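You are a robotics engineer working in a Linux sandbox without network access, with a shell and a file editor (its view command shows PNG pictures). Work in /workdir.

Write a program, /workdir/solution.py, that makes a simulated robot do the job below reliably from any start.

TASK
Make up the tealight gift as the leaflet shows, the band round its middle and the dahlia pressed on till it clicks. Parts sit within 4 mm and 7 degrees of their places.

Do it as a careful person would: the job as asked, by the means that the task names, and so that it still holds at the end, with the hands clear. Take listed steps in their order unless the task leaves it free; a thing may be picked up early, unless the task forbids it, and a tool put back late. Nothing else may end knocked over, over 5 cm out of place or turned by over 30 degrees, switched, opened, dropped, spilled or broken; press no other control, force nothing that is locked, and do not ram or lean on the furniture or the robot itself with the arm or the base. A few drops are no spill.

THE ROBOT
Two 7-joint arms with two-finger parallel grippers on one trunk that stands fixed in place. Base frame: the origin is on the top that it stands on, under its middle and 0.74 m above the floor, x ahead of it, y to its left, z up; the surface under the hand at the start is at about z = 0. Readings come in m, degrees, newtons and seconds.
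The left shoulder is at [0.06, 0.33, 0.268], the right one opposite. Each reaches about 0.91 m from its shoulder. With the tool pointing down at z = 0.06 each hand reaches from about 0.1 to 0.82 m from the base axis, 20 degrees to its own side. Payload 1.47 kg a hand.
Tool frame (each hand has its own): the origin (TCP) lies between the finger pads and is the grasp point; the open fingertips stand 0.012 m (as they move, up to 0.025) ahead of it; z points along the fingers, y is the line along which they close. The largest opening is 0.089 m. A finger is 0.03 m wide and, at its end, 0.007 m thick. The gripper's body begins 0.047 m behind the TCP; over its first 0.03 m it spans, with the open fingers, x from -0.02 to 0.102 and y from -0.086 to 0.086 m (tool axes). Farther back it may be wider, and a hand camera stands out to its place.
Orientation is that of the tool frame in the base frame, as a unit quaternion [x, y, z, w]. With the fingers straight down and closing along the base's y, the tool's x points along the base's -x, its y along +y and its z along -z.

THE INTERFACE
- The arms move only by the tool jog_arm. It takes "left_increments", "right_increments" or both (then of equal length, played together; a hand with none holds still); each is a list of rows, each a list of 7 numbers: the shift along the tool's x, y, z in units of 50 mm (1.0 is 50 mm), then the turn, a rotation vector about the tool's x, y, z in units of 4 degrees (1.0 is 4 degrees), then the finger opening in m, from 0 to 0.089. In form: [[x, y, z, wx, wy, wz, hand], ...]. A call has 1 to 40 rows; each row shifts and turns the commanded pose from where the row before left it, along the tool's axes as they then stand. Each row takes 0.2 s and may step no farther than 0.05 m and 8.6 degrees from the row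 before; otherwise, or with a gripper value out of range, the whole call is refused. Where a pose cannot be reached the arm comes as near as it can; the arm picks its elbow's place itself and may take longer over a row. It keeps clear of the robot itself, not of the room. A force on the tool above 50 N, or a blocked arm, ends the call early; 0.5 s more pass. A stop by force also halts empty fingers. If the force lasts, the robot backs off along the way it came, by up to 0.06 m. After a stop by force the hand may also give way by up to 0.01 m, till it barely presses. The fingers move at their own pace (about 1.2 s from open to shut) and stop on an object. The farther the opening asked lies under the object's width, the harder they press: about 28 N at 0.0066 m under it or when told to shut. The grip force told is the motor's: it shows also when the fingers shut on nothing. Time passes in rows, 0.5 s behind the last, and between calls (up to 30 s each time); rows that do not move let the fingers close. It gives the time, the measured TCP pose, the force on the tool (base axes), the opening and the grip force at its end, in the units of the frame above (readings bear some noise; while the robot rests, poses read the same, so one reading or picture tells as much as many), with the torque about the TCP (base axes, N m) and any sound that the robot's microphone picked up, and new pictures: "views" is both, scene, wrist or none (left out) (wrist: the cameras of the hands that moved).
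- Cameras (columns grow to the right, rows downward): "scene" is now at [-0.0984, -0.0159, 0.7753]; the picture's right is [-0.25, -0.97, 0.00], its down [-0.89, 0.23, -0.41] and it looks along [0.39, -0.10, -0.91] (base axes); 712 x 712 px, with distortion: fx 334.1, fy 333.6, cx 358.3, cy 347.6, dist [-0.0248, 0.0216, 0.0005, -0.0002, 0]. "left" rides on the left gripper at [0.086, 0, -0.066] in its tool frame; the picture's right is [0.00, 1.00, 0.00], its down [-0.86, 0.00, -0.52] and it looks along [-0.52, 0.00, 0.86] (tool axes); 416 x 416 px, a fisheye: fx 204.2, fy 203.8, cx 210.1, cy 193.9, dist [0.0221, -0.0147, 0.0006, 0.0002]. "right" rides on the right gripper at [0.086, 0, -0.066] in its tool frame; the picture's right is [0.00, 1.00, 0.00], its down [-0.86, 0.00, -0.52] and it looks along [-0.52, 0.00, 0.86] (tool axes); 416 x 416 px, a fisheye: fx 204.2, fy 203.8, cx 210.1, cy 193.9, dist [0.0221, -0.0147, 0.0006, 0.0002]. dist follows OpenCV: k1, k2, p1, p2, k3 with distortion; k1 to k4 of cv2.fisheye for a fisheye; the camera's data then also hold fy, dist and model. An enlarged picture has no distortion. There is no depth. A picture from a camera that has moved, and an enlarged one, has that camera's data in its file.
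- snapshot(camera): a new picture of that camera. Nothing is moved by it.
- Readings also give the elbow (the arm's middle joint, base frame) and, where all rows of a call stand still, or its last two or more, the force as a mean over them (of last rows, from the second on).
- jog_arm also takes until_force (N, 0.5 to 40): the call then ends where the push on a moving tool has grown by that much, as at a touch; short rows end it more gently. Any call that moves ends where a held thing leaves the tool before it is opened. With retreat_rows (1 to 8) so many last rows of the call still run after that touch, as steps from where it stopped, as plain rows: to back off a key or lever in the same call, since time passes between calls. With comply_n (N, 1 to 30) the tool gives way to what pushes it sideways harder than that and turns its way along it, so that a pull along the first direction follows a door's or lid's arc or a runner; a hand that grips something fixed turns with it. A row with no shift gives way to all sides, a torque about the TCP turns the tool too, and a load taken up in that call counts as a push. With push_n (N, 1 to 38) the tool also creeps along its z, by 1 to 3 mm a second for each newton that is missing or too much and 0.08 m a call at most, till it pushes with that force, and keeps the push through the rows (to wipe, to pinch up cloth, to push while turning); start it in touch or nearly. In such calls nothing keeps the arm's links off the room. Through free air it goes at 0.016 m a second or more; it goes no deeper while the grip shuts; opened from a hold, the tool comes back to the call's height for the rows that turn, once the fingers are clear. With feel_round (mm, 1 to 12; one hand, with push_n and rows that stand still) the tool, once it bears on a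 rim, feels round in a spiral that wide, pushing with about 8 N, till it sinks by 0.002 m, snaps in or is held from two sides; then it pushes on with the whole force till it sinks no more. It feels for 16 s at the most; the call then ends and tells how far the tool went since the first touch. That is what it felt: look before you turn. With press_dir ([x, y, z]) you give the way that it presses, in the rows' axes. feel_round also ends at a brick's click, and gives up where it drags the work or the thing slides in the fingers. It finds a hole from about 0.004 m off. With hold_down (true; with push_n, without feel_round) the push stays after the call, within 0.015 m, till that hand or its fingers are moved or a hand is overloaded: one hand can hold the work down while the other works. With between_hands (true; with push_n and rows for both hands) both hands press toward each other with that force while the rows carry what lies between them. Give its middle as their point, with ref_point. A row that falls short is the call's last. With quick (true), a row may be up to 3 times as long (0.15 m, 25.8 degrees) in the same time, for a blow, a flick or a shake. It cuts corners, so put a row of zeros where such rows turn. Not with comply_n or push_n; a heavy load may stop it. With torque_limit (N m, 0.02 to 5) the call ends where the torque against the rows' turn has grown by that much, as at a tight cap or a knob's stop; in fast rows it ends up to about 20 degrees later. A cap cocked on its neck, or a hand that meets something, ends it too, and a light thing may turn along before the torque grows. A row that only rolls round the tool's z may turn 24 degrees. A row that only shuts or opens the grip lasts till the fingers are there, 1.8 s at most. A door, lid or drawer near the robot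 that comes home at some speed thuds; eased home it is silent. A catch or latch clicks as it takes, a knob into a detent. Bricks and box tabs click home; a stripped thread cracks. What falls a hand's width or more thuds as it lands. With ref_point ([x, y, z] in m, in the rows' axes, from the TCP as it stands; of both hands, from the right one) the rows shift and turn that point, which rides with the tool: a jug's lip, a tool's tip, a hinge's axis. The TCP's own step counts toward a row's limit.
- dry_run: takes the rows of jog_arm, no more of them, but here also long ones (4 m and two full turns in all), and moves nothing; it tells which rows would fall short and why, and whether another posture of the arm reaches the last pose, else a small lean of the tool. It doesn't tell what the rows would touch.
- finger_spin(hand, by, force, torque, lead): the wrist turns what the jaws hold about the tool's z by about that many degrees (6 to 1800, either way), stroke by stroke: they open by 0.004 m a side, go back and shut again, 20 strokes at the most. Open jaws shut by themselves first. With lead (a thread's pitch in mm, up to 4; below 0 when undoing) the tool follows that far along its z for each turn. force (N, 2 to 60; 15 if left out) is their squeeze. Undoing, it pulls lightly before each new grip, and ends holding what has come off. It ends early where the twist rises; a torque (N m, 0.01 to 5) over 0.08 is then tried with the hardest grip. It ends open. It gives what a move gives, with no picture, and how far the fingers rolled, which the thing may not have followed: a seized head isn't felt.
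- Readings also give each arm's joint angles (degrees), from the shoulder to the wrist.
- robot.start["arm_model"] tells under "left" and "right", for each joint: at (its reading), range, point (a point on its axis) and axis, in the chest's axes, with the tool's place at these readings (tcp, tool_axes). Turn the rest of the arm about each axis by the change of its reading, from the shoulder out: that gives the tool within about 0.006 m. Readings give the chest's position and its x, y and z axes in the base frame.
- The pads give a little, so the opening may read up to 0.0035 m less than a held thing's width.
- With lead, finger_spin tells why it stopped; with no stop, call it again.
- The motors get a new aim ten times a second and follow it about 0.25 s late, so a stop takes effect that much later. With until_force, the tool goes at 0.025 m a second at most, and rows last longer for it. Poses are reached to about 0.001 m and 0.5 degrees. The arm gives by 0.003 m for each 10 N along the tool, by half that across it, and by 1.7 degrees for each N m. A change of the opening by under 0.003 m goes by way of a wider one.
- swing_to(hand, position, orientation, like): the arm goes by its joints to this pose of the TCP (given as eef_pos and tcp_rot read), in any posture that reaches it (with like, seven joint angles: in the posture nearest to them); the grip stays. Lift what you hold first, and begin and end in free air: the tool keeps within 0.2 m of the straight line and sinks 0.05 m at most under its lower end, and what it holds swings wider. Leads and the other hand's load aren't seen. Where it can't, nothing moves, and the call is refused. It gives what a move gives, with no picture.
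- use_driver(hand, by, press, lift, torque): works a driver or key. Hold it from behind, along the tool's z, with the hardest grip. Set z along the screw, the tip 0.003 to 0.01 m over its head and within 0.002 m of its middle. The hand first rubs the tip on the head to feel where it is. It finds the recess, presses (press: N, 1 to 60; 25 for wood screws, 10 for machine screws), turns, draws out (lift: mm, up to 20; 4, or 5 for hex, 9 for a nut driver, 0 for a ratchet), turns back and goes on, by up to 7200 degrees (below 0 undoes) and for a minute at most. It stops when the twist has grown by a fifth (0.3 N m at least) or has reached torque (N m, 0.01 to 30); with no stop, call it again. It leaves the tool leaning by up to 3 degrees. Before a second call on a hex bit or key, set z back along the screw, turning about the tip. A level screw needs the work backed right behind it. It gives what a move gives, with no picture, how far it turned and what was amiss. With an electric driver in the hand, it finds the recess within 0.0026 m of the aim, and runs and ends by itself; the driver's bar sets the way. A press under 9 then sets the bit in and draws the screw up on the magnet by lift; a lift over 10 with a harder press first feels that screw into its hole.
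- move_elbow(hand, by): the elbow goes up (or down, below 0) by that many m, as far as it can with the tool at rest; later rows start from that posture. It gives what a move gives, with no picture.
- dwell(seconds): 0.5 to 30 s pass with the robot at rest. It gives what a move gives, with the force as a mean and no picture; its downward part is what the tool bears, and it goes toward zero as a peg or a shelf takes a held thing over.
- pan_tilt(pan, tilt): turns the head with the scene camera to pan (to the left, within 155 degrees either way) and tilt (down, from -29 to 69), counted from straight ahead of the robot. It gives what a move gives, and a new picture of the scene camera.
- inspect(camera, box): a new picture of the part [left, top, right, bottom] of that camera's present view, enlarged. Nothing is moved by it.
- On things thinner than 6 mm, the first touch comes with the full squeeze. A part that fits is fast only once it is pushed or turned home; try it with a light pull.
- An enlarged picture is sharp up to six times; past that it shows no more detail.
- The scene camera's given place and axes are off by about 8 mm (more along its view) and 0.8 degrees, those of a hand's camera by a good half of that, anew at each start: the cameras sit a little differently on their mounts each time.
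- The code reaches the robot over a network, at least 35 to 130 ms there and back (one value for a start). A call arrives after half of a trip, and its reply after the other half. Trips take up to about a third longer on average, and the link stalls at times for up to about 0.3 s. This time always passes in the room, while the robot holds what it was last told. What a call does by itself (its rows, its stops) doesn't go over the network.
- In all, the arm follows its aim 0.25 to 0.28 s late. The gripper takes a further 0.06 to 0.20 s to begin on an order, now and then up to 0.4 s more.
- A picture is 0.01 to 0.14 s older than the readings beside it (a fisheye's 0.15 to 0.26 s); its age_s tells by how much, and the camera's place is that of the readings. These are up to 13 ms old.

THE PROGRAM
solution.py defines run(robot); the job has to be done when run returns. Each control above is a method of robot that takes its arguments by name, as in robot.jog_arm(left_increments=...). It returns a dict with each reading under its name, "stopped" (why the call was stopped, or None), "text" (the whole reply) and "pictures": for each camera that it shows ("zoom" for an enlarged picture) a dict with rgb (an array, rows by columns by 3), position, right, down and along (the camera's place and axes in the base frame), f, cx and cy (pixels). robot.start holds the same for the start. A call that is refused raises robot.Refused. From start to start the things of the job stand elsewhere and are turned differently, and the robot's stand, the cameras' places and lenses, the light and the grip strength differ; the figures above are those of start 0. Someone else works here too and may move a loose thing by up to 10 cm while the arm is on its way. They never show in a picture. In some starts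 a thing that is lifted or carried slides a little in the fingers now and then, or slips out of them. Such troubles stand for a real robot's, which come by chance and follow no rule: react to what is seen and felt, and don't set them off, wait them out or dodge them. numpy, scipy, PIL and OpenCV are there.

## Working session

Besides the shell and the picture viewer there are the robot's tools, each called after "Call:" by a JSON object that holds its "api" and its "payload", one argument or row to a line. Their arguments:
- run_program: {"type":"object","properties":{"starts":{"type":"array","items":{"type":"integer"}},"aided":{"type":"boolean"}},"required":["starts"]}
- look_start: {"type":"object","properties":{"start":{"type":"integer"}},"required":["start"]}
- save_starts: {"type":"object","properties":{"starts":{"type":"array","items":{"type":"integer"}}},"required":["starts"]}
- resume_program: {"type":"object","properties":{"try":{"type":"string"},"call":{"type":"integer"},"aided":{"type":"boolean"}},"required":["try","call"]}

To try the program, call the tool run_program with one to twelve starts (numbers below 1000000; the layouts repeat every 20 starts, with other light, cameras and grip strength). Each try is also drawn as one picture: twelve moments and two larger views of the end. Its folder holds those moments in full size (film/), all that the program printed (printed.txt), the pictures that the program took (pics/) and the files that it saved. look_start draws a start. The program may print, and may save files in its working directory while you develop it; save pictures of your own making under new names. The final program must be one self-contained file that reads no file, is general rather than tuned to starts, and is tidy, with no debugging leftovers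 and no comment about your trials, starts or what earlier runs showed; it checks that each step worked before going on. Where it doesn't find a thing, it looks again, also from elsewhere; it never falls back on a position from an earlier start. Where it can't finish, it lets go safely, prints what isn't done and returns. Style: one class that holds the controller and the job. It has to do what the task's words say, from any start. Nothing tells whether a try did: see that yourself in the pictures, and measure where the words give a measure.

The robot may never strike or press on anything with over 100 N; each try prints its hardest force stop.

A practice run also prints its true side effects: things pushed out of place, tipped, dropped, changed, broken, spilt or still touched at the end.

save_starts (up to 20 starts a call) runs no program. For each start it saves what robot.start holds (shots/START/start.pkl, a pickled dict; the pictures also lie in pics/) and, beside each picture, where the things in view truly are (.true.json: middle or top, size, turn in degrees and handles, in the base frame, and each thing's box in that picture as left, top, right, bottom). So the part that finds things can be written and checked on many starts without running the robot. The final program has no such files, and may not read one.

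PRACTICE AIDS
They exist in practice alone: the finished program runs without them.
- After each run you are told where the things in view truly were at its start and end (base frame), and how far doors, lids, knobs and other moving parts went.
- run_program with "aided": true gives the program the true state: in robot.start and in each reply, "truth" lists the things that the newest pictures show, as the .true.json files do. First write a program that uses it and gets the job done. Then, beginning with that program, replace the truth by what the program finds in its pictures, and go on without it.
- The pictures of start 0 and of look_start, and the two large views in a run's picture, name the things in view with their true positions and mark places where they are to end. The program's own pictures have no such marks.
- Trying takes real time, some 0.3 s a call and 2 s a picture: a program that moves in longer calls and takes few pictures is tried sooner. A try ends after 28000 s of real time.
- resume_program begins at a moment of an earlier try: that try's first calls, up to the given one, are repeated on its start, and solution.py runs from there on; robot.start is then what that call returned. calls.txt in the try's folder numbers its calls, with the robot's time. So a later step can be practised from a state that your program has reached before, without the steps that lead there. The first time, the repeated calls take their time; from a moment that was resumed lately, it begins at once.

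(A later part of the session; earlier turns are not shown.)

```bash
cd /workdir; sed -n 1,520p dev/job.py
```

```text
# ---------------------------------------------------------------- the controller and the job

SLOTS = (('peach', 60), ('peach', -60), ('ivory', 20), ('ivory', -20))
TRAY_FLOOR, LID_SEAT, BAND_TOP = 2.0, 4.5, 25.8
OVERHANG = 37
LEANS = (0, 10, -10, 20, -20, 35, 50)
WORK_ZONE = block(95, 50, 40)


def sits_at(part, goal, tolerance=3.0):
    """Whether a part was measured to lie at a pose, in any of its symmetric turns."""
    if not part.sure:
        return False
    T, points = inv(goal) @ part.T, part.kind.body.points
    askew = 0.6 * abs(wrap(heading(T), 180)) if part.kind.period == 180 else 0
    return max(distance(goal, part.T), askew) < tolerance and abs(apply(T, points) - points)[:, 2].max() < 3 * MM


def either_way(T):
    return [T, T @ HALF_TURN]


def facing(T, direction):
    """T or its half turn, whichever points more like the other pose."""
    return T if T[:3, 0] @ direction[:3, 0] > 0 else T @ HALF_TURN


class GiftMaker:
    """Keeps a model of the table and works from it; a step that goes wrong raises RuntimeError and is redone."""

    def __init__(self, robot):
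        self.robot, self.reading, self.moving = robot, robot.start, False
        self.hands = [SimpleNamespace(name=name, side=side, aim=None, opening=80.0, mount=np.eye(4), part=None,
                                      grip=None, source=None) for name, side in (('left', 1), ('right', -1))]
        self.parts = [self.new_part(name) for name in 'lid tray dahlia band peach peach ivory ivory'.split()]
        self.board = self.bench = self.reserved = self.scene_error = self.attempt = None
        self.clicked = False

    # ------------------------------------------------------------ the model of the table

    @staticmethod
    def new_part(name, T=None):
        return SimpleNamespace(identity=object(), name=name, kind=KINDS[name], T=T, sure=False, roll=0, failed=[])

    def part(self, name):
        """The part of that name, which has to have been seen."""
        part = next((p for p in self.parts if p.name == name), None)
        if part and part.T is None:
            raise RuntimeError(f'the {name} is nowhere to be seen')
        return part

    def others(self, *skip):
        return [p for p in self.parts if p.T is not None and p not in skip]

    def neighbours(self, part, within):
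        """The parts that come that near to one, the nearest first."""
        gaps = [(gap(p.kind.body, p.T, part.kind.body, part.T), p) for p in self.others(part)
                if distance(p.T, part.T) < 175 + within]
        return [p for between, p in sorted(gaps, key=lambda item: item[0]) if between < within]

    def riders(self, base):
        """The loose parts that move along with the tray or the box."""
        if base.T is None or base.name not in ('tray', 'box'):
            return []
        names, size = (('peach', 'ivory'), (75, 12, 6)) if base.name == 'tray' else (('band',), (96, 8, 6))
        return [p for p in self.others(*(hand.part for hand in self.hands))
                if p.name in names and (abs(difference(base.T, p.T)[:3]) < size).all()]

    def note(self, part, T):
        """Records that a part has moved, with what rides on it."""
        for rider in self.riders(part):
            rider.T = T @ inv(part.T) @ rider.T
        part.T = T

    def room(self, model, T, *skip):
        """The gap between a placed shape and the parts or furniture around it."""
        return min([gap(model, T, p.kind.body, p.T) for p in self.others(*skip) if distance(p.T, T) < 260]
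                   + [gap(model, T, TRUNK, np.eye(4)), gap(model, T, BACKDROP, self.board)])

    def hand_room(self, hand, T, narrow, wide, *skip):
        """The gap around a hand at a pose; below 0 also where it is out of reach or meets the board or table."""
        model = hand_shape(round(narrow), round(wide))
        if strain(hand, T) == np.inf or not self.above_floor(model, T, 0.7):
            return -1
        return min([self.room(model, T, *skip)] + [gap(model, T, hand_shape(50, 50), self.tool(other))
                                                   for other in self.hands if other is not hand and other.part])

    def above_floor(self, model, T, margin):
        low = bottom(model, T)
        return low > 8 + margin or (low > margin and gap(model, T, BOARD, self.board) > margin)

    def lies_well(self, part):
        """Whether a part lies upright and level on the board, so that it can be gripped exactly."""
        d = difference(self.board, part.T)
        return not part.roll and tilt(part.T) < 2 and (abs(d[:3]) < (155, 385, 2.5)).all()

    # ------------------------------------------------------------ moving the arms

    def tool(self, hand):
        T = pose(self.reading[hand.name + '_eef_pos'])
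        T[:3, :3] = Rotation.from_quat(self.reading[hand.name + '_tcp_rot']).as_matrix()
        return T

    def finger_gap(self, hand):
        return self.reading[hand.name + '_finger_gap'] / MM

    def order(self, control, **arguments):
        """Runs a control of the robot, listens, and checks that the hands still hold their parts."""
        self.reading = getattr(self.robot, control)(**arguments)
        self.moving = control != 'dwell'
        self.clicked |= any(line.startswith('heard') and ('snap' in line or 'click' in line)
                            for line in self.reading['text'].splitlines())
        for hand in self.hands:
            if hand.part:
                self.note(hand.part, self.tool(hand) @ hand.grip)
        for hand in self.hands:
            if hand.part and self.finger_gap(hand) < hand.opening + 1.2:
                part, hand.part = hand.part, None
                raise RuntimeError(f'the {part.name} slipped out of the fingers')

    def move_together(self, goals, step=30.0, turn=8.0, touch=None):
        """Moves hands straight to their goals, or till they meet a force of touch N; tells whether they did."""
        starts = [self.tool(hand) if hand.aim is None else hand.aim for hand, _ in goals]
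        n = max(path_length(hand, start, T, step, turn) for start, (hand, T) in zip(starts, goals))
        rows = {}
        for start, (hand, T) in zip(starts, goals):
            path, hand.aim = straight_path(hand, start, T, n), None
            rows[hand.name + '_increments'] = [
                (difference(a, b) / [50, 50, 50, 4, 4, 4]).round(5).tolist() + [float(hand.opening * MM)]
                for a, b in zip(path, path[1:])]
        guard = {'until_force': touch} if touch else {}
        for k in range(0, n, 40):
            self.order('jog_arm', **{key: value[k:k + 40] for key, value in rows.items()}, **guard)
            stopped = self.reading['stopped']
            if stopped and touch and 'as was asked' in stopped:
                return True
            if stopped:
                raise RuntimeError(stopped)
        for start, (hand, T) in zip(starts, goals):
            miss = difference(T, self.tool(hand))
            if np.linalg.norm(miss[:3]) > 8 or np.linalg.norm(miss[3:]) > 3:
                raise RuntimeError(f'the {hand.name} hand fell short of its goal')
            # Part of the miss is chance; the rest, more of it after a long way, shows where the arm really aims.
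            share = min(1, 0.4 + np.linalg.norm(T[:3, 3] - start[:3, 3]) / 0.15)
            hand.aim = T @ motion(share * np.append(miss[:3] * MM, np.radians(miss[3:])))
        return False

    def move(self, hand, T, **how):
        return self.move_together([(hand, T)], **how)

    def settle(self, hand, T, tolerance=0.45):
        """Moves a hand till its reading agrees with the pose."""
        for _ in range(8):
            if (abs(difference(T, self.tool(hand))) < tolerance * np.array([1, 1, 1.5, 0.8, 0.8, 0.6])).all():
                break
            self.move(hand, T, step=12)

    def set_fingers(self, hand, opening):
        hand.opening = opening
        self.order('jog_arm', **{hand.name + '_increments': [[0, 0, 0, 0, 0, 0, float(opening * MM)]]})

    def swing(self, hand, T):
        """Moves an arm by its joints; tells whether the robot found a way."""
        hand.aim = None
        try:
            self.order('swing_to', hand=hand.name, position=T[:3, 3].tolist(), like=posture(hand, T),
                       orientation=Rotation.from_matrix(T[:3, :3]).as_quat().tolist())
        except self.robot.Refused:
            return False
        if self.reading['stopped']:
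            raise RuntimeError(self.reading['stopped'])
        return True

    def gate(self, hand, T):
        """The pose in free air, over T or else nearer to the middle of the table, by which a hand comes and goes."""
        high = at_least(160, T)
        inward = np.array([0.36 - T[0, 3], -T[1, 3], 0])
        gates = [pose(share * inward) @ high for share in (0, 0.15, 0.3, 0.5)]
        return next((U for U in gates if self.board is None or self.hand_room(hand, U, 40, 75) > 8), high)

    def go(self, hand, T):
        """Takes an empty hand through free air to a pose."""
        def is_clear(path, margin):
            return self.board is None or all(self.hand_room(hand, U, 40, 75) > margin for U in path[1:-1])

        here = self.tool(hand)
        if path_length(hand, here, T, 160, 25) > 1 or not is_clear(straight_path(hand, here, T, 6), 5):
            if here[2, 3] < 0.12 or (here[2, 3] < 0.15 and hand.aim is not None):
                self.move(hand, self.gate(hand, here))
            gate = self.gate(hand, T)
            for x, y, z in (gate[:3, 3], (0.33, np.clip(T[1, 3], -0.15, 0.15), 0.32), (0.36, 0.25 * hand.side, 0.32)):
                way = [self.tool(hand), pose((x, y, z) - gate[:3, 3]) @ gate, gate][:2 + (z != gate[2, 3])]
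                if all(is_clear(swing_path(hand, a, b), 8) for a, b in zip(way, way[1:])) and all(
                        self.swing(hand, stop) for stop in way[1:]):
                    break
            else:
                raise RuntimeError(f'the {hand.name} hand has no clear way')
        if np.linalg.norm(difference(self.tool(hand), T)) > 3:
            self.move(hand, T)

    def park(self, hand):
        """Takes a hand up and aside, from where its camera overlooks that side of the table."""
        self.go(hand, pose((0.30, 0.43 * hand.side, 0.45), 180) @ DOWN)

    def travel(self, hand, T):
        """Takes a hand to a pose after the other one, if idle, has made way."""
        for other in self.hands:
            if other is not hand and not other.part:
                self.park(other)
        self.go(hand, T)

    # ------------------------------------------------------------ looking

    def zoom(self, camera, uv, size):
        """An enlarged picture of the square that holds these pixels."""
        uv = np.clip(uv, 0, size - 1)
        half = np.clip(np.ptp(uv, axis=0).max() / 2 + 3, 35, size // 2 - 1)
        centre = np.clip((uv.min(0) + uv.max(0)) / 2, half, size - 1 - half)
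        box = [int(value) for value in (*(centre - half), *(centre + half))]
        return self.robot.inspect(camera=camera, box=box)['pictures']['zoom']

    def photo(self, hand, points):
        """An enlarged view of these points from a hand at rest."""
        if self.moving:
            self.order('dwell', seconds=0.5)
        tool, lens = self.tool(hand), self.robot.start['pictures'][hand.name]
        q = apply(inv(tool @ MOUNT), points)
        r = np.hypot(q[:, :1], q[:, 1:2]) + 1e-9
        picture = self.zoom(hand.name, q[:, :2] / r * np.arctan2(r, q[:, 2:]) * lens['f'] + [lens['cx'], lens['cy']],
                            len(lens['rgb']))
        T = camera_pose(picture)
        T[:3, 3] = tool[:3, 3] - T[:3, :3] @ inv(MOUNT)[:3, 3]
        fingers = [planes_of(apply(self.tool(h), solid * MM)) for h in self.hands
                   for solid in finger_solids(self.finger_gap(h) - 1, self.finger_gap(h) + 1)]
        return make_view(picture, T @ hand.mount, fingers)

    def photo_of(self, hand, part, margin):
        points = part.kind.body.points
        return self.photo(hand, apply(part.T, points + np.sign(points.round(6)) * [margin * MM, margin * MM, 0]))

    def showing(self, view, part):
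        """The view, with the parts that may hide this one."""
        hiding = [solid for p in self.neighbours(part, 25) for solid in solids_at(p.kind.body, p.T)]
        return SimpleNamespace(**{**vars(view), 'blockers': view.blockers + hiding})

    def scene_views(self, error):
        head = self.robot.pan_tilt(pan=0, tilt=62)['pictures']['scene']
        whole = make_view(head, camera_pose(head))
        pictures = [self.zoom('scene', project(whole, corners((0.06, 0.58), (y - 0.22, y + 0.22), (0,))),
                              len(head['rgb'])) for y in (0.38, 0, -0.38)]
        return [make_view(picture, error @ camera_pose(picture)) for picture in pictures]

    def overview(self, hand):
        y = self.tool(hand)[1, 3] * 0.85
        return self.photo(hand, corners((0.08, 0.54), (y - 0.22, y + 0.22), (0,)))

    def calibrate(self, hand):
        """Finds how a hand's camera sits on its mount, from views of the board's grid."""
        for y in (40, 130, -40):
            pairs = []
            for yaw, lean in ((10, 30), (40, -10), (110, 15), (170, 35), (200, -5)):
                T = pose(yaw=yaw * hand.side) @ DOWN @ pose(pitch=lean)
                T[:3, 3] = (0.33, y * MM * hand.side, BOARD_TOP) - apply(T @ MOUNT, [0, 0, 0.19])
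                if pairs:
                    self.move(hand, T)
                else:
                    hand.mount = np.eye(4)
                    self.travel(hand, T)
                view = self.photo(hand, apply(T @ MOUNT, corners((-0.6, 0.6), (-0.6, 0.5), (1,))))
                pairs.append((view.T, *pose_over_grid(view)))
            pairs = [(told, seen) for told, seen, marks in pairs if marks > 60]
            if len(pairs) >= 4:
                hand.mount, misfit = mount_error(pairs)
                if np.median(abs(misfit).max(1)) < 0.7:
                    return
        raise RuntimeError(f"the {hand.name} camera can't be checked against the board's grid")

    def get_bearings(self):
        """Finds the board, and corrects all three cameras."""
        for hand in self.hands:
            self.park(hand)
        seen, quality = find_board(self.scene_views(np.eye(4)))
        if quality < 0.3:
            raise RuntimeError('the board is nowhere to be seen')
        self.board = level(seen, BOARD_TOP)
        views = []
        for hand in self.hands:
            self.calibrate(hand)
            self.park(hand)
            views.append(self.overview(hand))
        board, quality = fit(views, BOARD, self.board, [30, 30, 0, 0, 0, 2], reach=8, tolerance=1.2)
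        if quality < 0.4:
            raise RuntimeError("the board's edges don't show clearly")
        self.board, self.scene_error = board, board @ inv(seen)

    def search(self, views, wanted):
        """Looks for the wanted parts in views from one place; gives those that don't show."""
        evidence = colour_evidence(table_map(views, self.board))
        for name in [part.name for part in wanted]:
            taken = near(self.board @ shift(x=480), 300, 270)
            for other in self.others(*wanted):
                if evidence[other.name] is evidence[name]:
                    taken |= near(other.T, 26, 26)
            T, score = find_part(name, evidence, views[0].T[:3, 3], taken)
            if score < 0.42:
                continue
            part = min((p for p in wanted if p.name == name), key=lambda p: 1e3 if p.T is None else distance(p.T, T))
            wanted = [p for p in wanted if p is not part]
            if part.T is None:
                part.T = T
            elif not part.sure or distance(part.T, T) > 10:
                for moved in [part] + self.riders(part):
                    moved.sure = False
                self.note(part, facing(T, part.T))
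        return wanted

    def survey(self):
        """Finds all parts, first with the head's camera, then from other places with those of the hands."""
        for hand in self.hands:
            self.park(hand)
        settled = [p for base in self.others() for p in self.riders(base) if p.sure]
        settled += [p for lid in self.others() if lid.name == 'lid' for p in self.neighbours(lid, -0.5) if p.sure]
        missing = self.search(self.scene_views(self.scene_error), [p for p in self.parts if p not in settled])
        for lookout, hand in itertools.product((None, 0.13), self.hands):
            if missing:
                if lookout:
                    self.travel(hand, pose((0.33, lookout * hand.side, 0.36), 180) @ DOWN)
                missing = self.search([self.overview(hand)], missing)

    def locate(self, part, plan):
        """Measures a part from two or three places around the planned grasp."""
        hand, hover = plan.hand, shift(z=60) @ plan.start @ plan.grasp
        axes = pose(yaw=heading(hover @ DOWN))
        around = [axes @ shift(x, y, 55) @ inv(axes) @ hover
                  for x, y in ((70, 0), (40, 70), (40, -70), (0, 80), (0, -80), (-40, 0))]
        around = [T for T in around if self.hand_room(hand, T, 40, 75) > 10]
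        hand.opening, views, part.sure, self.attempt = plan.opening, [], False, plan
        places = around[:1] + [hover] + around[1:2]
        for place in places:
            self.travel(hand, place)
            views.append(self.showing(self.photo_of(hand, part, 28), part))
            if len(views) > 1 or not around:
                T, quality = find_pose(views, part.kind, part.T, self.board)
                if quality > (0.38 if place is places[-1] else 0.55):
                    part.T, part.sure = T, True
                    part.roll = band_roll(views, T) if part.name == 'band' else 0
                    return
        raise RuntimeError(f'the {part.name} is not where it was')

    def look_again(self, view, part, doubt=6):
        """Corrects the place of a part that lies about where it was; tells whether it showed there."""
        T, quality = max((measure([self.showing(view, part)], part.kind, [(part.T, 0)], d) for d in (1.5, doubt)),
                         key=lambda found: found[1])
        part.sure = quality > 0.38
        if part.sure:
            self.note(part, T)
            for hand in self.hands:
                if hand.part is part:
                    hand.grip = inv(self.tool(hand)) @ T
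        return part.sure

    def confirm(self, hand, part):
        if not self.look_again(self.photo_of(hand, part, 14), part):
            raise RuntimeError(f'the {part.name} is not where it was')

    def check_grip(self, hand):
        """Measures how the held part sits in the fingers now."""
        part, view = hand.part, self.photo_of(hand, hand.part, 10)
        tool = self.tool(hand)
        T, quality = fit([view], part.kind.outline, part.T, [5, 0.7, 5, 0, 6, 0.5], tool[:3, :3])
        if quality < 0.35 or np.linalg.norm(difference(part.T, T)[:3]) > 7:
            raise RuntimeError(f'the {part.name} has shifted in the fingers')
        hand.grip, part.T = inv(tool) @ T, T

    # ------------------------------------------------------------ planning

    def route(self, hand, part, start, grip, goal):
        """The ends of the lowest clear, level way for a part held by grip from start to above goal; or None."""
        body, width, riders = part.kind.body, part.kind.width, self.riders(part)
        for lift in (24, 32, 42, 56):
            height = max(bottom(body, goal), 8) + lift - min(12, max(0, bottom(body, goal) - 12))
            a, b = (shift(z=height - bottom(body, T)) @ T @ inv(grip) for T in (start, goal))
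            if all(self.room(body, T @ grip, part, *riders) > 3.5 and self.hand_room(hand, T, width, width, part) > 3.5
                   for T in straight_path(hand, a, b, path_length(hand, a, b, 18, 12))):
                return a, b
        return None

    def plan(self, part, goals=(), hands=None, leans=LEANS, turns=None, offsets=None, heights=None, ignore=()):
        """The easiest clear way to grip a part and take it to one of the goals (none: only to grip it); or None."""
        width, riders, heights = part.kind.width, self.riders(part), heights or part.kind.heights
        ignore = [*ignore, *(p for p in self.neighbours(part, -0.5) if p.kind.width < width)]
        starts = [part.T @ pose(yaw=turn) for turn in turns or range(0, 360, part.kind.period)]
        grasps = [(hand, grasp_pose(width, height, offset, lean), 1.5 * abs(lean) + 0.3 * abs(offset)
                   + 15 * (height - heights[0]) + 0.03 * distance(self.tool(hand), part.T))
                  for hand, lean, offset, height in itertools.product(
                      hands or self.hands, leans, offsets or part.kind.offsets, heights)]
        queue = []
        for g, (hand, grasp, price) in enumerate(grasps):
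            ends = [(e, strain(hand, goal @ grasp) + 0.03 * distance(goal, part.T), wrist_angle(hand, goal @ grasp),
                     azimuth(hand, goal)) for e, goal in enumerate(goals)]
            for s, start in enumerate(starts):
                T = start @ grasp
                cost = price + max(strain(hand, T), strain(hand, at_least(160, T))) + sum(
                    np.interp(np.linalg.norm(difference(T, U)), [0, 60], [80, 15]) for h, U in part.failed if h is hand)
                wrist, bearing = wrist_angle(hand, T), azimuth(hand, start)
                queue += [(cost + more + 0.15 * abs(hand.side * (w - wrist) + b - bearing), 0, g, s, e)
                          for e, more, w, b in ends or [(0, 0.05 * abs(wrist), wrist, bearing)] if cost + more < np.inf]

        def crowding(room):
            return np.inf if room < 0.7 else 4 * max(0, 10 - room)

        @cache
        def at_start(g, s):
            hand, grasp, _ = grasps[g]
            path = [starts[s] @ grasp, starts[s] @ shift(z=20) @ grasp, shift(z=60) @ starts[s] @ grasp]
            return min((price + crowding(min(self.hand_room(hand, T, width, opening, part, *ignore) for T in path)),
                        opening) for opening, price in ((width + 18, 0), (width + 9, 12)))

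        @cache
        def at_goal(g, e):
            hand, grasp, _ = grasps[g]
            bases = [p for p in self.others() if distance(p.T, goals[e]) < 65 and p.name in ('tray', 'band', 'box')]
            skip = [part, *riders, *bases, *(rider for base in bases for rider in self.riders(base))]
            return crowding(self.hand_room(hand, goals[e] @ grasp, width, width + 10, *skip))

        heapq.heapify(queue)
        blocked = 0
        while queue and blocked < 25:
            cost, stage, g, s, e = heapq.heappop(queue)
            hand, grasp, _ = grasps[g]
            if stage < (2 if goals else 1):
                cost += at_goal(g, e) if stage else at_start(g, s)[0]
                if cost < np.inf:
                    heapq.heappush(queue, (cost, stage + 1, g, s, e))
            elif not goals or self.route(hand, part, starts[s], inv(grasp), goals[e]):
                return SimpleNamespace(part=part, hand=hand, grasp=grasp, start=starts[s], opening=at_start(g, s)[1],
                                       goal=goals[e] if goals else None, cost=cost)
            else:
                blocked += 1
        return None

    def free_spots(self, part):
        """Some nearby poses on the board that both hands reach, away from other parts and the reserved zone."""
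        places = [self.board @ shift(x, y) @ pose(yaw=90) for x in range(-120, 101, 20) for y in range(-300, 301, 20)]
        places = [T for T in places if all(270 < distance(T, shoulder(hand)) < 620 for hand in self.hands)]
        spots = []
        for margin in (25, 12):
            for T in sorted(places, key=lambda T: distance(T, part.T)):
                if (len(spots) < 8 and all(distance(T, U) > 50 for U in spots + [part.T])
                        and gap(part.kind.body, T, *self.reserved) > 10 and self.room(part.kind.body, T, part) > margin):
                    spots.append(T)
            if len(spots) > 2:
                break
        turns = range(0, 360, 180 if part.roll or part.kind.offsets is ALONG else 45)
        return [T @ pose(yaw=turn) for T in spots for turn in turns]

    def choose_bench(self):
        """Picks the place to work at: along the board, in reach of both hands, with few parts in the way."""
        zone, loose = shape([WORK_ZONE], spacing=8), self.others(self.part('tray'))

        def cost(T):
            gaps = [gap(p.kind.body, p.T, zone, T) for p in loose if distance(p.T, T) < 230]
            return sum(100 if g < 0 else max(0, 20 - g) for g in gaps) + 0.15 * distance(T, pose((0.33, 0, 0)))

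        self.bench = min((pose((x * MM, y * MM, BOARD_TOP), heading(self.board) + 90)
                          for x in range(300, 371, 14) for y in range(-120, 121, 20)), key=cost)
        self.reserved = (zone, self.bench)

    # ------------------------------------------------------------ picking and placing

    def grasp(self, plan, also_see=None):
        """Grips a part as planned, after a last look from above."""
        hand, part = plan.hand, plan.part
        part.T, hand.opening, self.attempt = plan.start, plan.opening, plan
        self.travel(hand, shift(z=60) @ part.T @ plan.grasp)
        if abs(self.finger_gap(hand) - plan.opening) > 2:
            self.set_fingers(hand, plan.opening)
        for seen in filter(None, (part, also_see)):
            self.confirm(hand, seen)
        T = part.T @ plan.grasp
        self.settle(hand, part.T @ shift(z=24) @ plan.grasp, 1.0)
        if self.move(hand, T, step=5, touch=4) and self.move(hand, T, step=3, touch=4):
            raise RuntimeError(f'the fingers met something beside the {part.name}')
        self.settle(hand, T, 0.7)
        self.set_fingers(hand, part.kind.width - part.kind.squeeze)
        part.sure = False
        if self.reading[hand.name + '_gripper_force'] < 2 or abs(self.finger_gap(hand) - part.kind.width) > 3.5:
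            self.release(hand, plan.opening)
            raise RuntimeError(f'the fingers missed the {part.name}')
        x, _, z, _, pitch, _ = difference(self.tool(hand), T)
        hand.part, hand.source = part, part.T
        hand.grip = pose((x * MM, 0, z * MM), pitch=pitch) @ inv(plan.grasp)

    def release(self, hand, opening=None):
        """Lets go and lifts the hand off."""
        part, hand.part = hand.part, None
        self.set_fingers(hand, opening or part.kind.width + 10)
        self.move(hand, shift(z=60) @ self.tool(hand), step=15)

    def carry(self, hand, goals):
        """Carries the held part to above the first of the goals that it has a clear way to."""
        for goal in goals:
            ends = self.route(hand, hand.part, hand.part.T, hand.grip, goal)
            if ends:
                self.move(hand, ends[0], step=10)
                self.move(hand, ends[1], step=20, turn=6)
                return
        raise RuntimeError(f'the {hand.part.name} has no clear way')

    def lower(self, hand, goal, entry, force, tolerance=0.45):
        """Lines the held part up at the entry height, lowers it till it bears, and gives its height over the goal."""
        self.settle(hand, shift(z=entry) @ goal @ inv(hand.grip), tolerance)
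        for _ in range(2):
            self.move(hand, shift(z=-3) @ goal @ inv(hand.grip), step=3, touch=force)
            height = (hand.part.T[2, 3] - goal[2, 3]) / MM
            if height < 2:
                break
        return height
```

```bash
cd /workdir; sed -n 520,810p dev/job.py
```

```text
        return height

    def put_down(self, hand, goal):
        self.carry(hand, [goal])
        if self.lower(hand, goal, 14, 2, 1.5) > 9:
            raise RuntimeError(f'something lies under the {hand.part.name}')
        self.release(hand)

    def set_aside(self, part):
        """Moves a measured part to a free spot on the board; a band that has rolled over is turned up on the way."""
        spots, plans = self.free_spots(part), []
        if part.roll:
            # It is set down on an edge, from which it tips onto its bottom.
            goals = [rolled(T, -70 * np.sign(part.roll)) for T in spots]
            goals = [shift(z=8 - bottom(part.kind.outline, T)) @ T for T in goals]
            plans = [self.plan(part, [T @ pose(yaw=turn) for T in goals], turns=[turn], leans=(-20, 50))
                     for turn in (0, 180)]
        plan = min(filter(None, plans), key=lambda p: p.cost, default=None) or (spots and self.plan(part, spots))
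        if not plan:
            raise RuntimeError(f"the {part.name} can't be moved from where it lies")
        self.grasp(plan)
        self.put_down(plan.hand, plan.goal)
        part.T, part.roll = level(plan.goal @ shift(z=15), BOARD_TOP), 0

    def fetch(self, part, goals=(), **choices):
        """Grips a part for one of the goals and gives the plan.

        Gives None if the part turns out to be there already, or if it or its neighbour had to be set aside first.
        """
        plan = (goals and self.plan(part, goals, **choices)) or self.plan(part)
        if not plan:
            near = [p for p in self.neighbours(part, 100) if p.name != 'box']
            plans = (self.plan(p) for k, p in enumerate(near) if self.plan(part, ignore=near[:k + 1]))
            plan, goals = next(filter(None, plans), None), ()
            if not plan:
                raise RuntimeError(f"the {part.name} can't be reached")
            part = plan.part
        self.locate(part, plan)
        if any(sits_at(part, goal) for goal in goals) and not part.roll:
            return None
        plan = goals and self.lies_well(part) and self.plan(part, goals, **choices)
        if not plan:
            return self.set_aside(part)
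        self.grasp(plan)
        return plan

    def make_room(self, *staying):
        """Sets one part aside that lies in the reserved zone; tells whether there was one."""
        for part in self.others(*staying):
            if gap(part.kind.body, part.T, *self.reserved) < 0:
                self.fetch(part)
                return True
        return False

    def assemble(self, plan, base, entry, force):
        """Puts the held part in or on another one, looking at both from close by before each try."""
        hand, part, seat = plan.hand, plan.part, inv(base.T) @ plan.goal
        for nudge in (0, 0, 0.8, -0.8):
            sides = sorted((65, -65), key=lambda y: distance(part.T, base.T @ seat @ shift(y=y)))
            self.carry(hand, [base.T @ seat @ shift(x, y) for x in (35, 0) for y in sides])
            self.check_grip(hand)
            self.confirm(hand, base)
            goal = base.T @ seat @ shift(x=nudge)
            self.carry(hand, [goal])
            self.clicked = False
            if self.lower(hand, goal, entry, force) < 2.5:
                return
        raise RuntimeError(f"the {part.name} won't go on the {base.name}")

    # ------------------------------------------------------------ the steps of the leaflet

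    def place_tray(self):
        tray = self.part('tray')
        if not self.make_room(tray, *self.riders(tray)):
            plan = self.fetch(tray, either_way(self.bench))
            if plan:
                self.put_down(plan.hand, plan.goal)

    def filled_slots(self):
        tray = self.part('tray')
        return {slot: p for name, slot in SLOTS for p in self.others()
                if p.name == name and sits_at(p, tray.T @ shift(slot, 0, TRAY_FLOOR))}

    def add_tealight(self, name, slot):
        tray, filled = self.part('tray'), self.filled_slots()
        beside = [difference(tray.T, filled[x].T)[0] if x in filled else x for x in (slot - 40, slot + 40)]
        goal = tray.T @ shift(np.clip(np.mean(beside), slot - 1.5, slot + 1.5), 0, TRAY_FLOOR)
        loose = self.others(tray, *filled.values())
        light = min((p for p in loose if p.name == name), key=lambda p: distance(p.T, goal), default=None)
        if not light:
            raise RuntimeError(f'one {name} tealight is nowhere to be seen')
        for other in loose:
            if other is not light and gap(other.kind.body, other.T, light.kind.body, goal) < -1:
                return self.fetch(other)
        plan = self.fetch(light, either_way(goal), leans=(0,), heights=(11,))
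        if plan:
            self.assemble(plan, tray, 20, 2)
            self.release(plan.hand)
            view = self.photo_of(plan.hand, tray, 10)
            for part in [tray] + self.riders(tray):
                self.look_again(view, part, 4)

    def close_lid(self):
        lid, tray = self.part('lid'), self.part('tray')
        seat = tray.T @ shift(z=LID_SEAT)
        if sits_at(lid, seat):
            self.parts = [self.new_part('box', level(lid.T, BOARD_TOP))] + [
                p for p in self.parts if p.name in ('dahlia', 'band')]
            return
        plan = self.fetch(lid, either_way(seat), leans=LEANS[:5])
        if plan:
            self.assemble(plan, tray, 17.5, 3)
            self.release(plan.hand)

    def fit_band(self):
        """The band's bottom has to pass under the tray, so it goes on where the box overhangs the board's edge."""
        box, band = self.part('box'), self.part('band')
        side = 1 if self.board[1, 3] < -0.04 else -1
        outer, inner = self.hands[::side]
        edge = self.board @ shift(difference(self.board, self.bench)[0], side * (390 + OVERHANG - 84)) @ pose(
            yaw=90 * side)
        bench, entry, box.T = facing(self.bench, edge), edge @ shift(112, 0, -8), facing(box.T, edge)
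        threaded = bool(self.riders(box))
        if not threaded:
            lane = np.vstack([apply(T, WORK_ZONE * MM) for T in (box.T, bench, edge, edge @ shift(50))])
            self.reserved = (shape([lane / MM], spacing=10), pose())
            if self.make_room(box, band):
                return
            if not sits_at(band, entry, 6):
                plan = self.fetch(band, either_way(entry))
                if plan:
                    self.put_down(plan.hand, plan.goal)
                return
        for part, hand in ((band, outer), (box, inner)):
            if not part.sure:
                plan = self.plan(part, hands=[hand]) or self.plan(part)
                if not plan:
                    raise RuntimeError(f"the {part.name} can't be reached")
                return self.locate(part, plan)

        threaded = threaded and difference(box.T, band.T)[0] < 73
        self.hold(inner, box, -71.5)
        if not threaded:
            self.move(inner, shift(z=1) @ edge @ inv(inner.grip), step=12, turn=3)
            self.settle(inner, edge @ inv(inner.grip))
        band.T = facing(band.T, edge) @ HALF_TURN
        self.hold(outer, band, -3, box)
        if not threaded:
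            self.thread(outer, box)
        self.centre_band(outer, inner, bench)

    def hold(self, hand, part, offset, also_see=None):
        """Grips the box or the band with the hand leaning away from where the other hand will be."""
        plan = self.plan(part, hands=[hand], leans=(-16,), turns=[0], offsets=[offset])
        if not plan:
            raise RuntimeError(f"the {part.name} can't be held for sliding the band on")
        self.grasp(plan, also_see)
        hand.source = None

    def thread(self, hand, box):
        """Slides the held band over the overhanging end of the box."""
        def at(along, depth):
            return level(box.T, BOARD_TOP) @ shift(along, 0, -depth) @ HALF_TURN @ inv(hand.grip)

        self.move(hand, at(110, 2.2), step=4)
        for depth in (2.2, 1.4, 3.0, 2.2):
            self.settle(hand, at(101, depth), 0.35)
            if not (self.move(hand, at(91, depth), step=1.2, touch=3) or self.move(hand, at(69, depth), step=3, touch=4)):
                return
            self.move(hand, at(104, depth), step=3)
            self.confirm(hand, box)
        self.move(hand, at(112, 8), step=2, touch=2)
        raise RuntimeError("the band won't go over the end of the box")

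    def centre_band(self, outer, inner, bench):
        """With both hands: lifts the band clear of the board, brings the gift back, slides the band to the middle."""
        def shift_both(T, along, lift, step):
            return self.move_together([(inner, shift(z=lift + 1) @ T @ inv(inner.grip)),
                                       (outer, T @ shift(along, 0, lift) @ HALF_TURN @ inv(outer.grip))],
                                      step=step, turn=3, touch=8 if step < 5 else None)

        box, band = inner.part, outer.part
        here = level(box.T, BOARD_TOP)
        inner.grip = inv(self.tool(inner)) @ here
        along = difference(here, band.T)[0]
        if shift_both(here, along, 2, 2) or shift_both(bench, along, 2, 10) or shift_both(bench, 0, 1.5, 4):
            raise RuntimeError('the band sticks on the box')
        for _ in range(3):
            self.confirm(outer, box)
            off = difference(box.T, band.T)[0]
            if abs(off) < 0.8:
                break
            self.settle(outer, bench @ shift(x=-off) @ inv(bench) @ self.tool(outer), 0.6)
        self.move_together([(hand, shift(z=8.3 - bottom(band.kind.body, band.T)) @ self.tool(hand))
                            for hand in (inner, outer)], step=2)
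        self.release(inner)
        self.release(outer)
        box.sure = False

    def press_dahlia(self):
        dahlia, band = self.part('dahlia'), self.part('band')
        goals = [band.T @ pose((0, 0, BAND_TOP * MM), yaw) for yaw in range(15, 360, 30)]
        if sits_at(dahlia, goals[0]):
            plan = self.plan(dahlia, leans=(0,))
            if not plan:
                raise RuntimeError("the dahlia can't be reached")
            self.grasp(plan)
        else:
            plan = self.fetch(dahlia, goals, leans=LEANS[:3])
            if not plan:
                return
            self.assemble(plan, band, 7, 6)
        if not self.clicked:
            self.move(plan.hand, shift(z=-6) @ self.tool(plan.hand), step=1, touch=10)
        self.release(plan.hand)
        if not self.clicked:
            raise RuntimeError("the dahlia didn't click")

    def next_step(self):
        """The first thing that the leaflet still asks for, as (what, how); None when the gift is made."""
        if self.scene_error is None:
            return 'finding the board', self.get_bearings
        if not self.others():
            return 'finding the parts', self.survey
        if self.bench is None:
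            return 'the tray', self.choose_bench
        box = self.part('box')
        if not box:
            if not sits_at(self.part('tray'), self.bench, 6):
                return 'the tray', self.place_tray
            empty = [(name, slot) for name, slot in SLOTS if slot not in self.filled_slots()]
            if empty:
                return f'the {empty[0][0]} tealights', lambda: self.add_tealight(*empty[0])
            return 'the lid', self.close_lid
        band = self.part('band')
        if not (box.sure and sits_at(band, level(box.T, BOARD_TOP), 2.5)):
            return 'the band', self.fit_band
        if not (self.clicked and sits_at(self.part('dahlia'), band.T @ shift(z=BAND_TOP))):
            return 'the dahlia', self.press_dahlia
        return None

    def let_go(self):
        """Puts back what the hands still hold, and takes them clear."""
        for hand in self.hands:
            try:
                if hand.part and hand.source is not None:
                    self.put_down(hand, hand.source)
                elif not hand.part and self.tool(hand)[2, 3] < 0.08:
                    self.move(hand, shift(z=60) @ self.tool(hand), step=10)
            except (RuntimeError, self.robot.Refused) as trouble:
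                print(f'While letting go: {trouble}.')
                if hand.part:
                    self.move(hand, shift(z=8 - bottom(hand.part.kind.body, hand.part.T)) @ self.tool(hand),
                              step=3, touch=2)
            if hand.part:
                self.release(hand)
        for hand in self.hands:
            self.park(hand)

    def make_gift(self):
        what, troubles, lost = 'finding the board', 0, False
        for _ in range(90):
            try:
                if lost:
                    self.let_go()
                    if self.others():
                        self.survey()
                    lost = False
                step = self.next_step()
                if not step:
                    what = None
                    break
                (what, action), self.attempt = step, None
                action()
            except (RuntimeError, self.robot.Refused) as trouble:
                print(f'Trouble with {what}: {trouble}.')
                if self.attempt:
                    self.attempt.part.failed.append((self.attempt.hand, self.attempt.start @ self.attempt.grasp))
                troubles, lost = troubles + 1, True
                if troubles > 14:
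                    break
        try:
            self.let_go()
        except (RuntimeError, self.robot.Refused) as trouble:
            print(f"The hands couldn't be taken clear: {trouble}.")
        print(f'Not done: {what}, and whatever follows it on the leaflet.' if what else 'The gift is made up.')


def run(robot):
    GiftMaker(robot).make_gift()
```

```bash
cd /workdir; cat dev/body.py; cat dev/tail.py; cat dev/sim.py
```

```text
# ---------------------------------------------------------------- the robot's build

DOWN = pose(pitch=180)
HALF_TURN = pose(yaw=180)
MOUNT = pose((0.0865, 0, -0.0663), pitch=-31.15) @ pose(yaw=90)
UPPER_ARM, FOREARM, WRIST_OFFSET, HAND_LENGTH = 0.2977, 0.3512, 0.076, 0.247
# The head's pole, the arms' bases and the upper arms as they stand when parked, each with a margin.
TRUNK = shape([drum(radius, top, low) + (x, y, 0) for x, y, radius, low, top in (
    (0, 0, 58, 0, 30), (0, 0, 42, 0, 700), (60, 330, 72, 0, 700), (60, -330, 72, 0, 700),
    (76, 256, 68, 210, 700), (76, -256, 68, 210, 700))], spacing=25)
# The leaflet that leans behind the board, and the wall on the right, in the board's frame.
BACKDROP = shape([np.vstack([corners((172, 420), (-255, 255), (-8,)), corners((362, 420), (-255, 255), (257,))]),
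                  corners((-400, 400), (-700, -630), (-8, 900))], spacing=25)


def fingertip(opening):
    """How far the fingertips stand ahead of the TCP."""
    return np.interp(opening, [25, 40, 55, 70, 88.6], [25, 24.1, 22, 18.8, 12.4])


def finger_solids(narrow, wide):
    tip = fingertip(narrow)
    return [np.vstack([corners((-15.5, 15.5), (s * narrow / 2, s * (wide / 2 + 7.5)), (tip,)),
                       corners((-17, 17), (s * narrow / 2, s * (wide / 2 + 25)), (tip - 60,))]) for s in (1, -1)]


@cache
def hand_shape(narrow, wide):
    """The room that a hand takes with its fingers anywhere between two openings."""
    linkage, camera = corners((-25, 25), (-86, 86), (-47, -95)), corners((0, 105), (-22, 22), (-47, -100))
    return shape(finger_solids(narrow, wide) + [linkage, camera, drum(52, -80, -300, 8)], spacing=7)


def grasp_pose(width, height, offset, lean):
    """The tool in a part's frame, with the fingertips' lowest corner at the given height."""
    tip = fingertip(width)
    T = DOWN @ pose(pitch=lean) @ shift(x=np.clip(0.35 * lean, -7, 7), z=-tip)
    return shift(offset, 0, height - apply(T, corners((-15, 15), (0,), (tip,)) * MM)[:, 2].min() / MM) @ T


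def shoulder(hand):
    return pose((0.06, 0.33 * hand.side, 0.268))


def azimuth(hand, T):
    return np.degrees(np.arctan2(T[1, 3] - 0.33 * hand.side, T[0, 3] - 0.06))


def wrist_angle(hand, T):
    """The last joint's angle when the elbow is up."""
    return wrap(180 + hand.side * (heading(T @ DOWN) - azimuth(hand, T)))


def strain(hand, T):
    """How awkward a tool pose is for an arm: 0 when easy, infinite when out of reach."""
    arm = T[:3, 3] - HAND_LENGTH * T[:3, 2] - [0.06, 0.33 * hand.side, 0.268]
    along = arm @ T[:3, 2]
    span = np.hypot(along, np.sqrt(arm @ arm - along ** 2) - WRIST_OFFSET)
    margin, wrist = min(span - 0.141, UPPER_ARM + FOREARM - span) / MM, abs(wrist_angle(hand, T))
    return np.inf if margin < 12 or wrist > 166 else max(0, 70 - margin) + max(0, wrist - 120)


def posture(hand, T):
    """Approximate joint angles for a tool pose, with the elbow up."""
    arm = T[:3, 3] - HAND_LENGTH * T[:3, 2] - shoulder(hand)[:3, 3]
    out = np.hypot(*arm[:2])
    a, b, c = UPPER_ARM, FOREARM, np.clip(np.hypot(out - WRIST_OFFSET, arm[2]), 0.141, 0.648)
    lift = np.degrees(np.arctan2(out - WRIST_OFFSET, arm[2]) - np.arccos((a * a + c * c - b * b) / (2 * a * c))) - 10.2
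    elbow = 202.9 - np.degrees(np.arccos((a * a + b * b - c * c) / (2 * a * b)))
    bend = 180 - lift - elbow - np.degrees(np.arcsin(T[:2, 2] @ arm[:2] / out))
    return [float(angle) for angle in (-hand.side * np.degrees(np.arctan2(arm[1], arm[0])), lift, 0, elbow, 0, bend,
                                       wrist_angle(hand, T))]


def twist(hand, a, b):
    """The turn about the vertical from one tool pose to another, the way round that the wrist allows."""
    rough = hand.side * (wrist_angle(hand, b) - wrist_angle(hand, a)) + azimuth(hand, b) - azimuth(hand, a)
    return rough + wrap(heading(b @ inv(a)) - rough)


def path_length(hand, a, b, step, turn):
    """How many steps of at most the given shift and turn lead from one tool pose to another."""
    spin = twist(hand, a, b)
    angle = abs(spin) + np.linalg.norm(difference(pose(yaw=spin) @ a, b)[3:])
    return int(max(np.linalg.norm(b[:3, 3] - a[:3, 3]) / MM / step, angle / turn)) + 1


def straight_path(hand, a, b, n):
    spin = twist(hand, a, b)
    main = np.array([*(b[:3, 3] - a[:3, 3]), 0, 0, np.radians(spin)])
    rest = np.append([0, 0, 0], np.radians(difference(pose(yaw=spin) @ a, b)[3:]))
    return [shifted(a, np.eye(3), main * k / n) @ motion(rest * k / n) for k in range(n + 1)]


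def swing_path(hand, a, b, n=12):
    """About the way that the tool takes when the arm moves by its joints."""
    sweep = azimuth(hand, b) - azimuth(hand, a)
    turns = [shoulder(hand) @ pose(yaw=sweep * k / n) @ inv(shoulder(hand)) for k in range(n + 1)]
    return [turn @ T for turn, T in zip(turns, straight_path(hand, a, inv(turns[-1]) @ b, n))]


def at_least(z, T):
    return shift(z=max(0, z - T[2, 3] / MM)) @ T


def bottom(model, T):
    return apply(T, model.points)[:, 2].min() / MM


# ================================================================ development only
import pickle, time, traceback
np.set_printoptions(precision=1, suppress=True, linewidth=200)
LOG = []; OUT = open('log.txt', 'w'); TR = open('trace.txt', 'w'); G = None
def say(*a): print(f'[{G.n} {G.reading["t"]:.0f}s]', *a, file=OUT, flush=True)
def sh(T): return f'{T[:3,3]*1e3} y{heading(T):.1f} t{tilt(T):.1f}'
class Proxy:
    def __init__(s, r): s.r = r; s.start = r.start; s.Refused = r.Refused
    def __getattr__(s, name):
        def call(**k):
            r = getattr(s.r, name)(**k); G.n += 1
            if r.get('truth'): G.truth = r['truth']
            if name in ('jog_arm', 'swing_to', 'dwell'):
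                for h in ('left', 'right'):
                    if h + '_increments' in k or k.get('hand') == h:
                        print(G.n, name, h[0], len(k.get(h + '_increments', [])), np.array(r[h + '_eef_pos']) * 1e3, Rotation.from_matrix(Rotation.from_quat(r[h + '_tcp_rot']).as_matrix() @ DOWN[:3, :3]).as_euler('ZYX', degrees=True), 'F', r[h + '_ft_force'], 'g', round(r[h + '_finger_gap'] * 1e3, 1), r[h + '_gripper_force'], np.round(r[h + '_joint angles']).astype(int), 'STOP' * bool(r['stopped']), file=TR, flush=True)
                extra = [l[:170] for l in r['text'].split('\n') if not l.startswith(('left_', 'right_', 't:', 'chest', 'head')) and 'joints allow' not in l and 'as was asked' not in l]
                F = max(np.linalg.norm(r[h + '_ft_force']) for h in ('left', 'right'))
                if extra or F > 9: say('   !', name, extra, round(F, 1), [np.round(r[h + '_joint angles']).astype(int) for h in ('left', 'right')])
            return r
        return call
_measure, _fit, _find_part, _mount_error = measure, fit, find_part, mount_error
def keep(tag, views, model, T, q):
    LOG.append(dict(tag=tag, n=G.n, views=[SimpleNamespace(**{**vars(v), 'rgb': cv2.imencode('.webp', v.rgb.astype(np.uint8), [cv2.IMWRITE_WEBP_QUALITY, 97])[1]}) for v in views], model=model, T=T, q=q))
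def mount_error(p):
    r = _mount_error(p); say('mount', len(p), difference(np.eye(4), r[0]), abs(r[1]).max(1).round(2).tolist()); return r
def find_part(name, *a):
    r = _find_part(name, *a); say('  found', name, sh(r[0]), round(float(r[1]), 2)); return r
_find_pose = find_pose
def find_pose(views, k, T, B):
    r = _find_pose(views, k, T, B); name = [n for n in KINDS if KINDS[n] is k][0]
    say('  pose', name, len(views), sh(r[0]), round(float(r[1]), 2), 'moved', round(distance(T, r[0]), 1)); keep('pose', views, name, r[0], r[1]); LOG[-1].update(T0=T, B=B); return r
def measure(views, k, guesses, doubt):
    r = _measure(views, k, guesses, doubt)
    if G.inside == 'look_again' and doubt < 2: G.first = r
    elif G.inside == 'look_again':
        name = [n for n in KINDS if KINDS[n] is k][0]; r = max(G.first, r, key=lambda f: f[1])
        say('  look', name, difference(guesses[0][0], r[0])[[0, 1, 5]], round(float(r[1]), 2)); keep('look', views, name, r[0], r[1]); LOG[-1].update(T0=guesses[0][0])
    return r
def fit(views, model, T, *a, **k):
    r = _fit(views, model, T, *a, **k)
    if G.inside == 'check_grip':
        name = [n for n in KINDS if KINDS[n].outline is model][0]
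        say('  grip', name, difference(T, r[0]), round(float(r[1]), 2)); keep('grip', views, name, r[0], r[1]); LOG[-1].update(T0=T)
    if model is BOARD: say('board', sh(r[0]), round(float(r[1]), 2)); keep('board', views, 'board', r[0], r[1])
    return r
class Dev(GiftMaker):
    n = 0; inside = None; truth = None
def spy(name, text=None):
    f = getattr(GiftMaker, name)
    def g(self, *a, **k):
        old, self.inside, t = self.inside, name, time.process_time()
        try: r = f(self, *a, **k)
        except RuntimeError as e:
            if not getattr(e, 'said', 0): say('TROUBLE in', name, e); e.said = 1
            raise
        finally: self.inside = old
        if text:
            m = text(r, time.process_time() - t, *a, **k)
            if m: say(m)
        return r
    setattr(Dev, name, g)
def tplan(r, t, part, goals=(), **k):
    return f' plan {part.name} {len(goals)} {t:.1f}s ' + (f'{r.hand.name[0]} c{r.cost:.0f} o{r.opening:.0f} lean{tilt(r.grasp@DOWN):.0f} off{r.grasp[0,3]*1e3:.0f} j7 {wrist_angle(r.hand, r.start@r.grasp):.0f}' + (f' -> {sh(r.goal)}' if goals else '') if r else 'NONE')
for n in ('look_again', 'check_grip', 'locate', 'assemble', 'carry', 'go', 'order', 'move_together', 'thread', 'centre_band', 'confirm', 'set_aside', 'hold', 'fetch'): spy(n)
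spy('plan', tplan)
spy('grasp', lambda r, t, plan, *a: f' held {plan.part.name} gap {G.finger_gap(plan.hand):.1f} {G.reading[plan.hand.name+"_gripper_force"]}N')
spy('lower', lambda r, t, hand, goal, *a: f' lowered {difference(goal, hand.part.T)}')
spy('next_step', lambda r, t: f'STEP {r and r[0]}')
spy('choose_bench', lambda r, t: f'bench {sh(G.bench)}')
spy('search', lambda r, t, views, wanted: keep('search', views, 'board', G.board, 0) or f'missing {[p.name for p in r]} {t:.1f}s')
def run(robot):
    global G
    G = Dev(Proxy(robot))
    try: G.make_gift()
    except Exception: traceback.print_exc(file=OUT); raise
    finally: pickle.dump(LOG, open('log.pkl', 'wb')); OUT.close()
"""offline logic harness: python3 dev/sim.py first last [jitter] [-v]"""
import sys,glob,json,time
for f in ('geom','parts','body','job'): exec(open(f'/workdir/dev/{f}.py').read())
np.set_printoptions(precision=1,suppress=True,linewidth=170)
def sh(T): return f'{T[:3,3]*1e3} y{heading(T):.0f} t{tilt(T):.0f}'
def short(t): return t['name'].split()[0 if 'light' in t['name'] else -1]
def layout(n): return list({(t['name'],tuple(t['centre'])):t for g in glob.glob(f'/workdir/shots/{n%20}/pics/*.true.json') for t in json.load(open(g))['things']}.values())
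V='-v' in sys.argv
class Fake:
    class Refused(Exception): pass
    def __init__(s):
        s.T={h:pose((0.3,0.43*k,0.45),180)@DOWN for h,k in (('left',1),('right',-1))}; s.gap={h:0.08 for h in s.T}; s.n=0; s.start=s.read()
    def read(s):
        s.n+=1; r=dict(text='',stopped=None)
        for h,T in s.T.items(): r.update({h+'_eef_pos':T[:3,3].tolist(),h+'_tcp_rot':Rotation.from_matrix(T[:3,:3]).as_quat(),h+'_finger_gap':s.gap[h],h+'_gripper_force':10})
        return r
    def jog_arm(s,until_force=None,**k):
        for key,rows in k.items():
            h=key.split('_')[0]
            for r in rows: s.T[h]=s.T[h]@motion(np.array(r[:6])*np.repeat([0.05,np.radians(4)],3))
            s.gap[h]=r[6]
            for w,q in ((46,4),(37.6,5),(50,5),(50,6),(54.6,5),(39.8,5)):
                if abs(r[6]*1e3-(w-q))<1e-6: s.gap[h]=w*MM
        return s.read()
    def swing_to(s,hand,position,orientation,like):
        s.T[hand]=pose(position); s.T[hand][:3,:3]=Rotation.from_quat(orientation).as_matrix(); return s.read()
    def dwell(s,seconds): return s.read()
class Sim(GiftMaker):
    def setup(s,n,rng,jit):
        L=layout(n); B=[t for t in L if short(t)=='board'][0]
        s.board=pose((*B['centre'][:2],BOARD_TOP),B['yaw']+90); s.scene_error=np.eye(4)
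        s.true={}; s.asides=0; s.maxcost=0; s.rng=rng
        for t in L:
            p=next((p for p in s.parts if p.name==short(t) and p.T is None),None)
            if not p: continue
            T=pose((*t['centre'][:2],BOARD_TOP),t['yaw']); roll=0
            if t['tilt']>60: roll=90; T=shift(z=-8)@T
            elif t['tilt']>2: T=resting_poses(p.kind,T,s.board,10)[-2][0]
            elif t['foot_top_z'][0]<0.002: T=shift(z=-8)@T
            p.T=T; s.true[id(p)]=(T,roll)
        for p in list(rng.permutation(s.parts))[:jit]:
            for _ in range(100):
                a=rng.uniform(0,7); d=rng.uniform(40,100); T=shift(d*np.cos(a),d*np.sin(a))@level(p.T,BOARD_TOP)@pose(yaw=rng.uniform(-20,20))
                if (abs(difference(s.board,T)[:2])<(150,375)).all() and s.room(p.kind.body,T,p)>8: p.T=T; s.true[id(p)]=(T,0); break
        for p in s.parts: p.T=shift(*rng.normal(0,3,2))@level(p.T,BOARD_TOP)
    def survey(s): pass
    def photo_of(s,*a): return None
    def showing(s,*a): return None
    def check_grip(s,h): pass
    def look_again(s,view,part,doubt=6): part.sure=True; return True
    def lower(s,hand,goal,*a):
        s.move(hand,goal@inv(hand.grip)); s.clicked=hand.part.name=='dahlia'; return 0
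    def set_aside(s,part):
        s.asides+=1; roll=part.roll; super().set_aside(part)
        if roll and tilt(s.attempt.goal)<10: s.true[id(part)]=(part.T,roll*(1 if 1 else -1))
    def locate(s,part,plan):
        global find_pose,band_roll
        T,roll=s.true.pop(id(part),(part.T,part.roll))
        find_pose=lambda *a:(T,1); band_roll=lambda *a:roll
        try: return super().locate(part,plan)
        except RuntimeError: s.true[id(part)]=(T,roll); raise
    def plan(s,part,goals=(),**k):
        t=time.time(); r=super().plan(part,goals,**k)
        if r: s.maxcost=max(s.maxcost,r.cost)
        if V: print(f'  plan {part.name} {sh(part.T)} {len(goals)} {time.time()-t:.1f}s '+(f'{r.hand.name[0]} c{r.cost:.0f} o{r.opening:.0f} lean{tilt(r.grasp@DOWN):.0f} off{r.grasp[0,3]*1e3:.0f} j7 {wrist_angle(r.hand, r.start@r.grasp):.0f}'+(f' -> {sh(r.goal)}' if goals else '') if r else 'NONE'))
        return r
    def next_step(s):
        if time.time()-t>100: raise KeyboardInterrupt
        r=super().next_step()
        if V: print('STEP',r and r[0])
        return r
import io,contextlib
args=[int(a) for a in sys.argv[1:] if a[0]!='-']
for n in range(args[0],args[1]+1):
    G=Sim(Fake()); G.setup(n,np.random.default_rng(n),args[2] if len(args)>2 else 0); t=time.time(); o=io.StringIO()
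    with contextlib.redirect_stdout(sys.stdout if V else o): 
        try: G.make_gift()
        except KeyboardInterrupt: print('TIMEOUT')
    L=o.getvalue().splitlines()
    if L!=['The gift is made up.'] or '-q' not in sys.argv: print(n,f'{time.time()-t:.0f}s calls',G.robot.n,'asides',G.asides,'maxcost',round(G.maxcost),'' if L==['The gift is made up.'] else list(dict.fromkeys(L)),flush=True)
```

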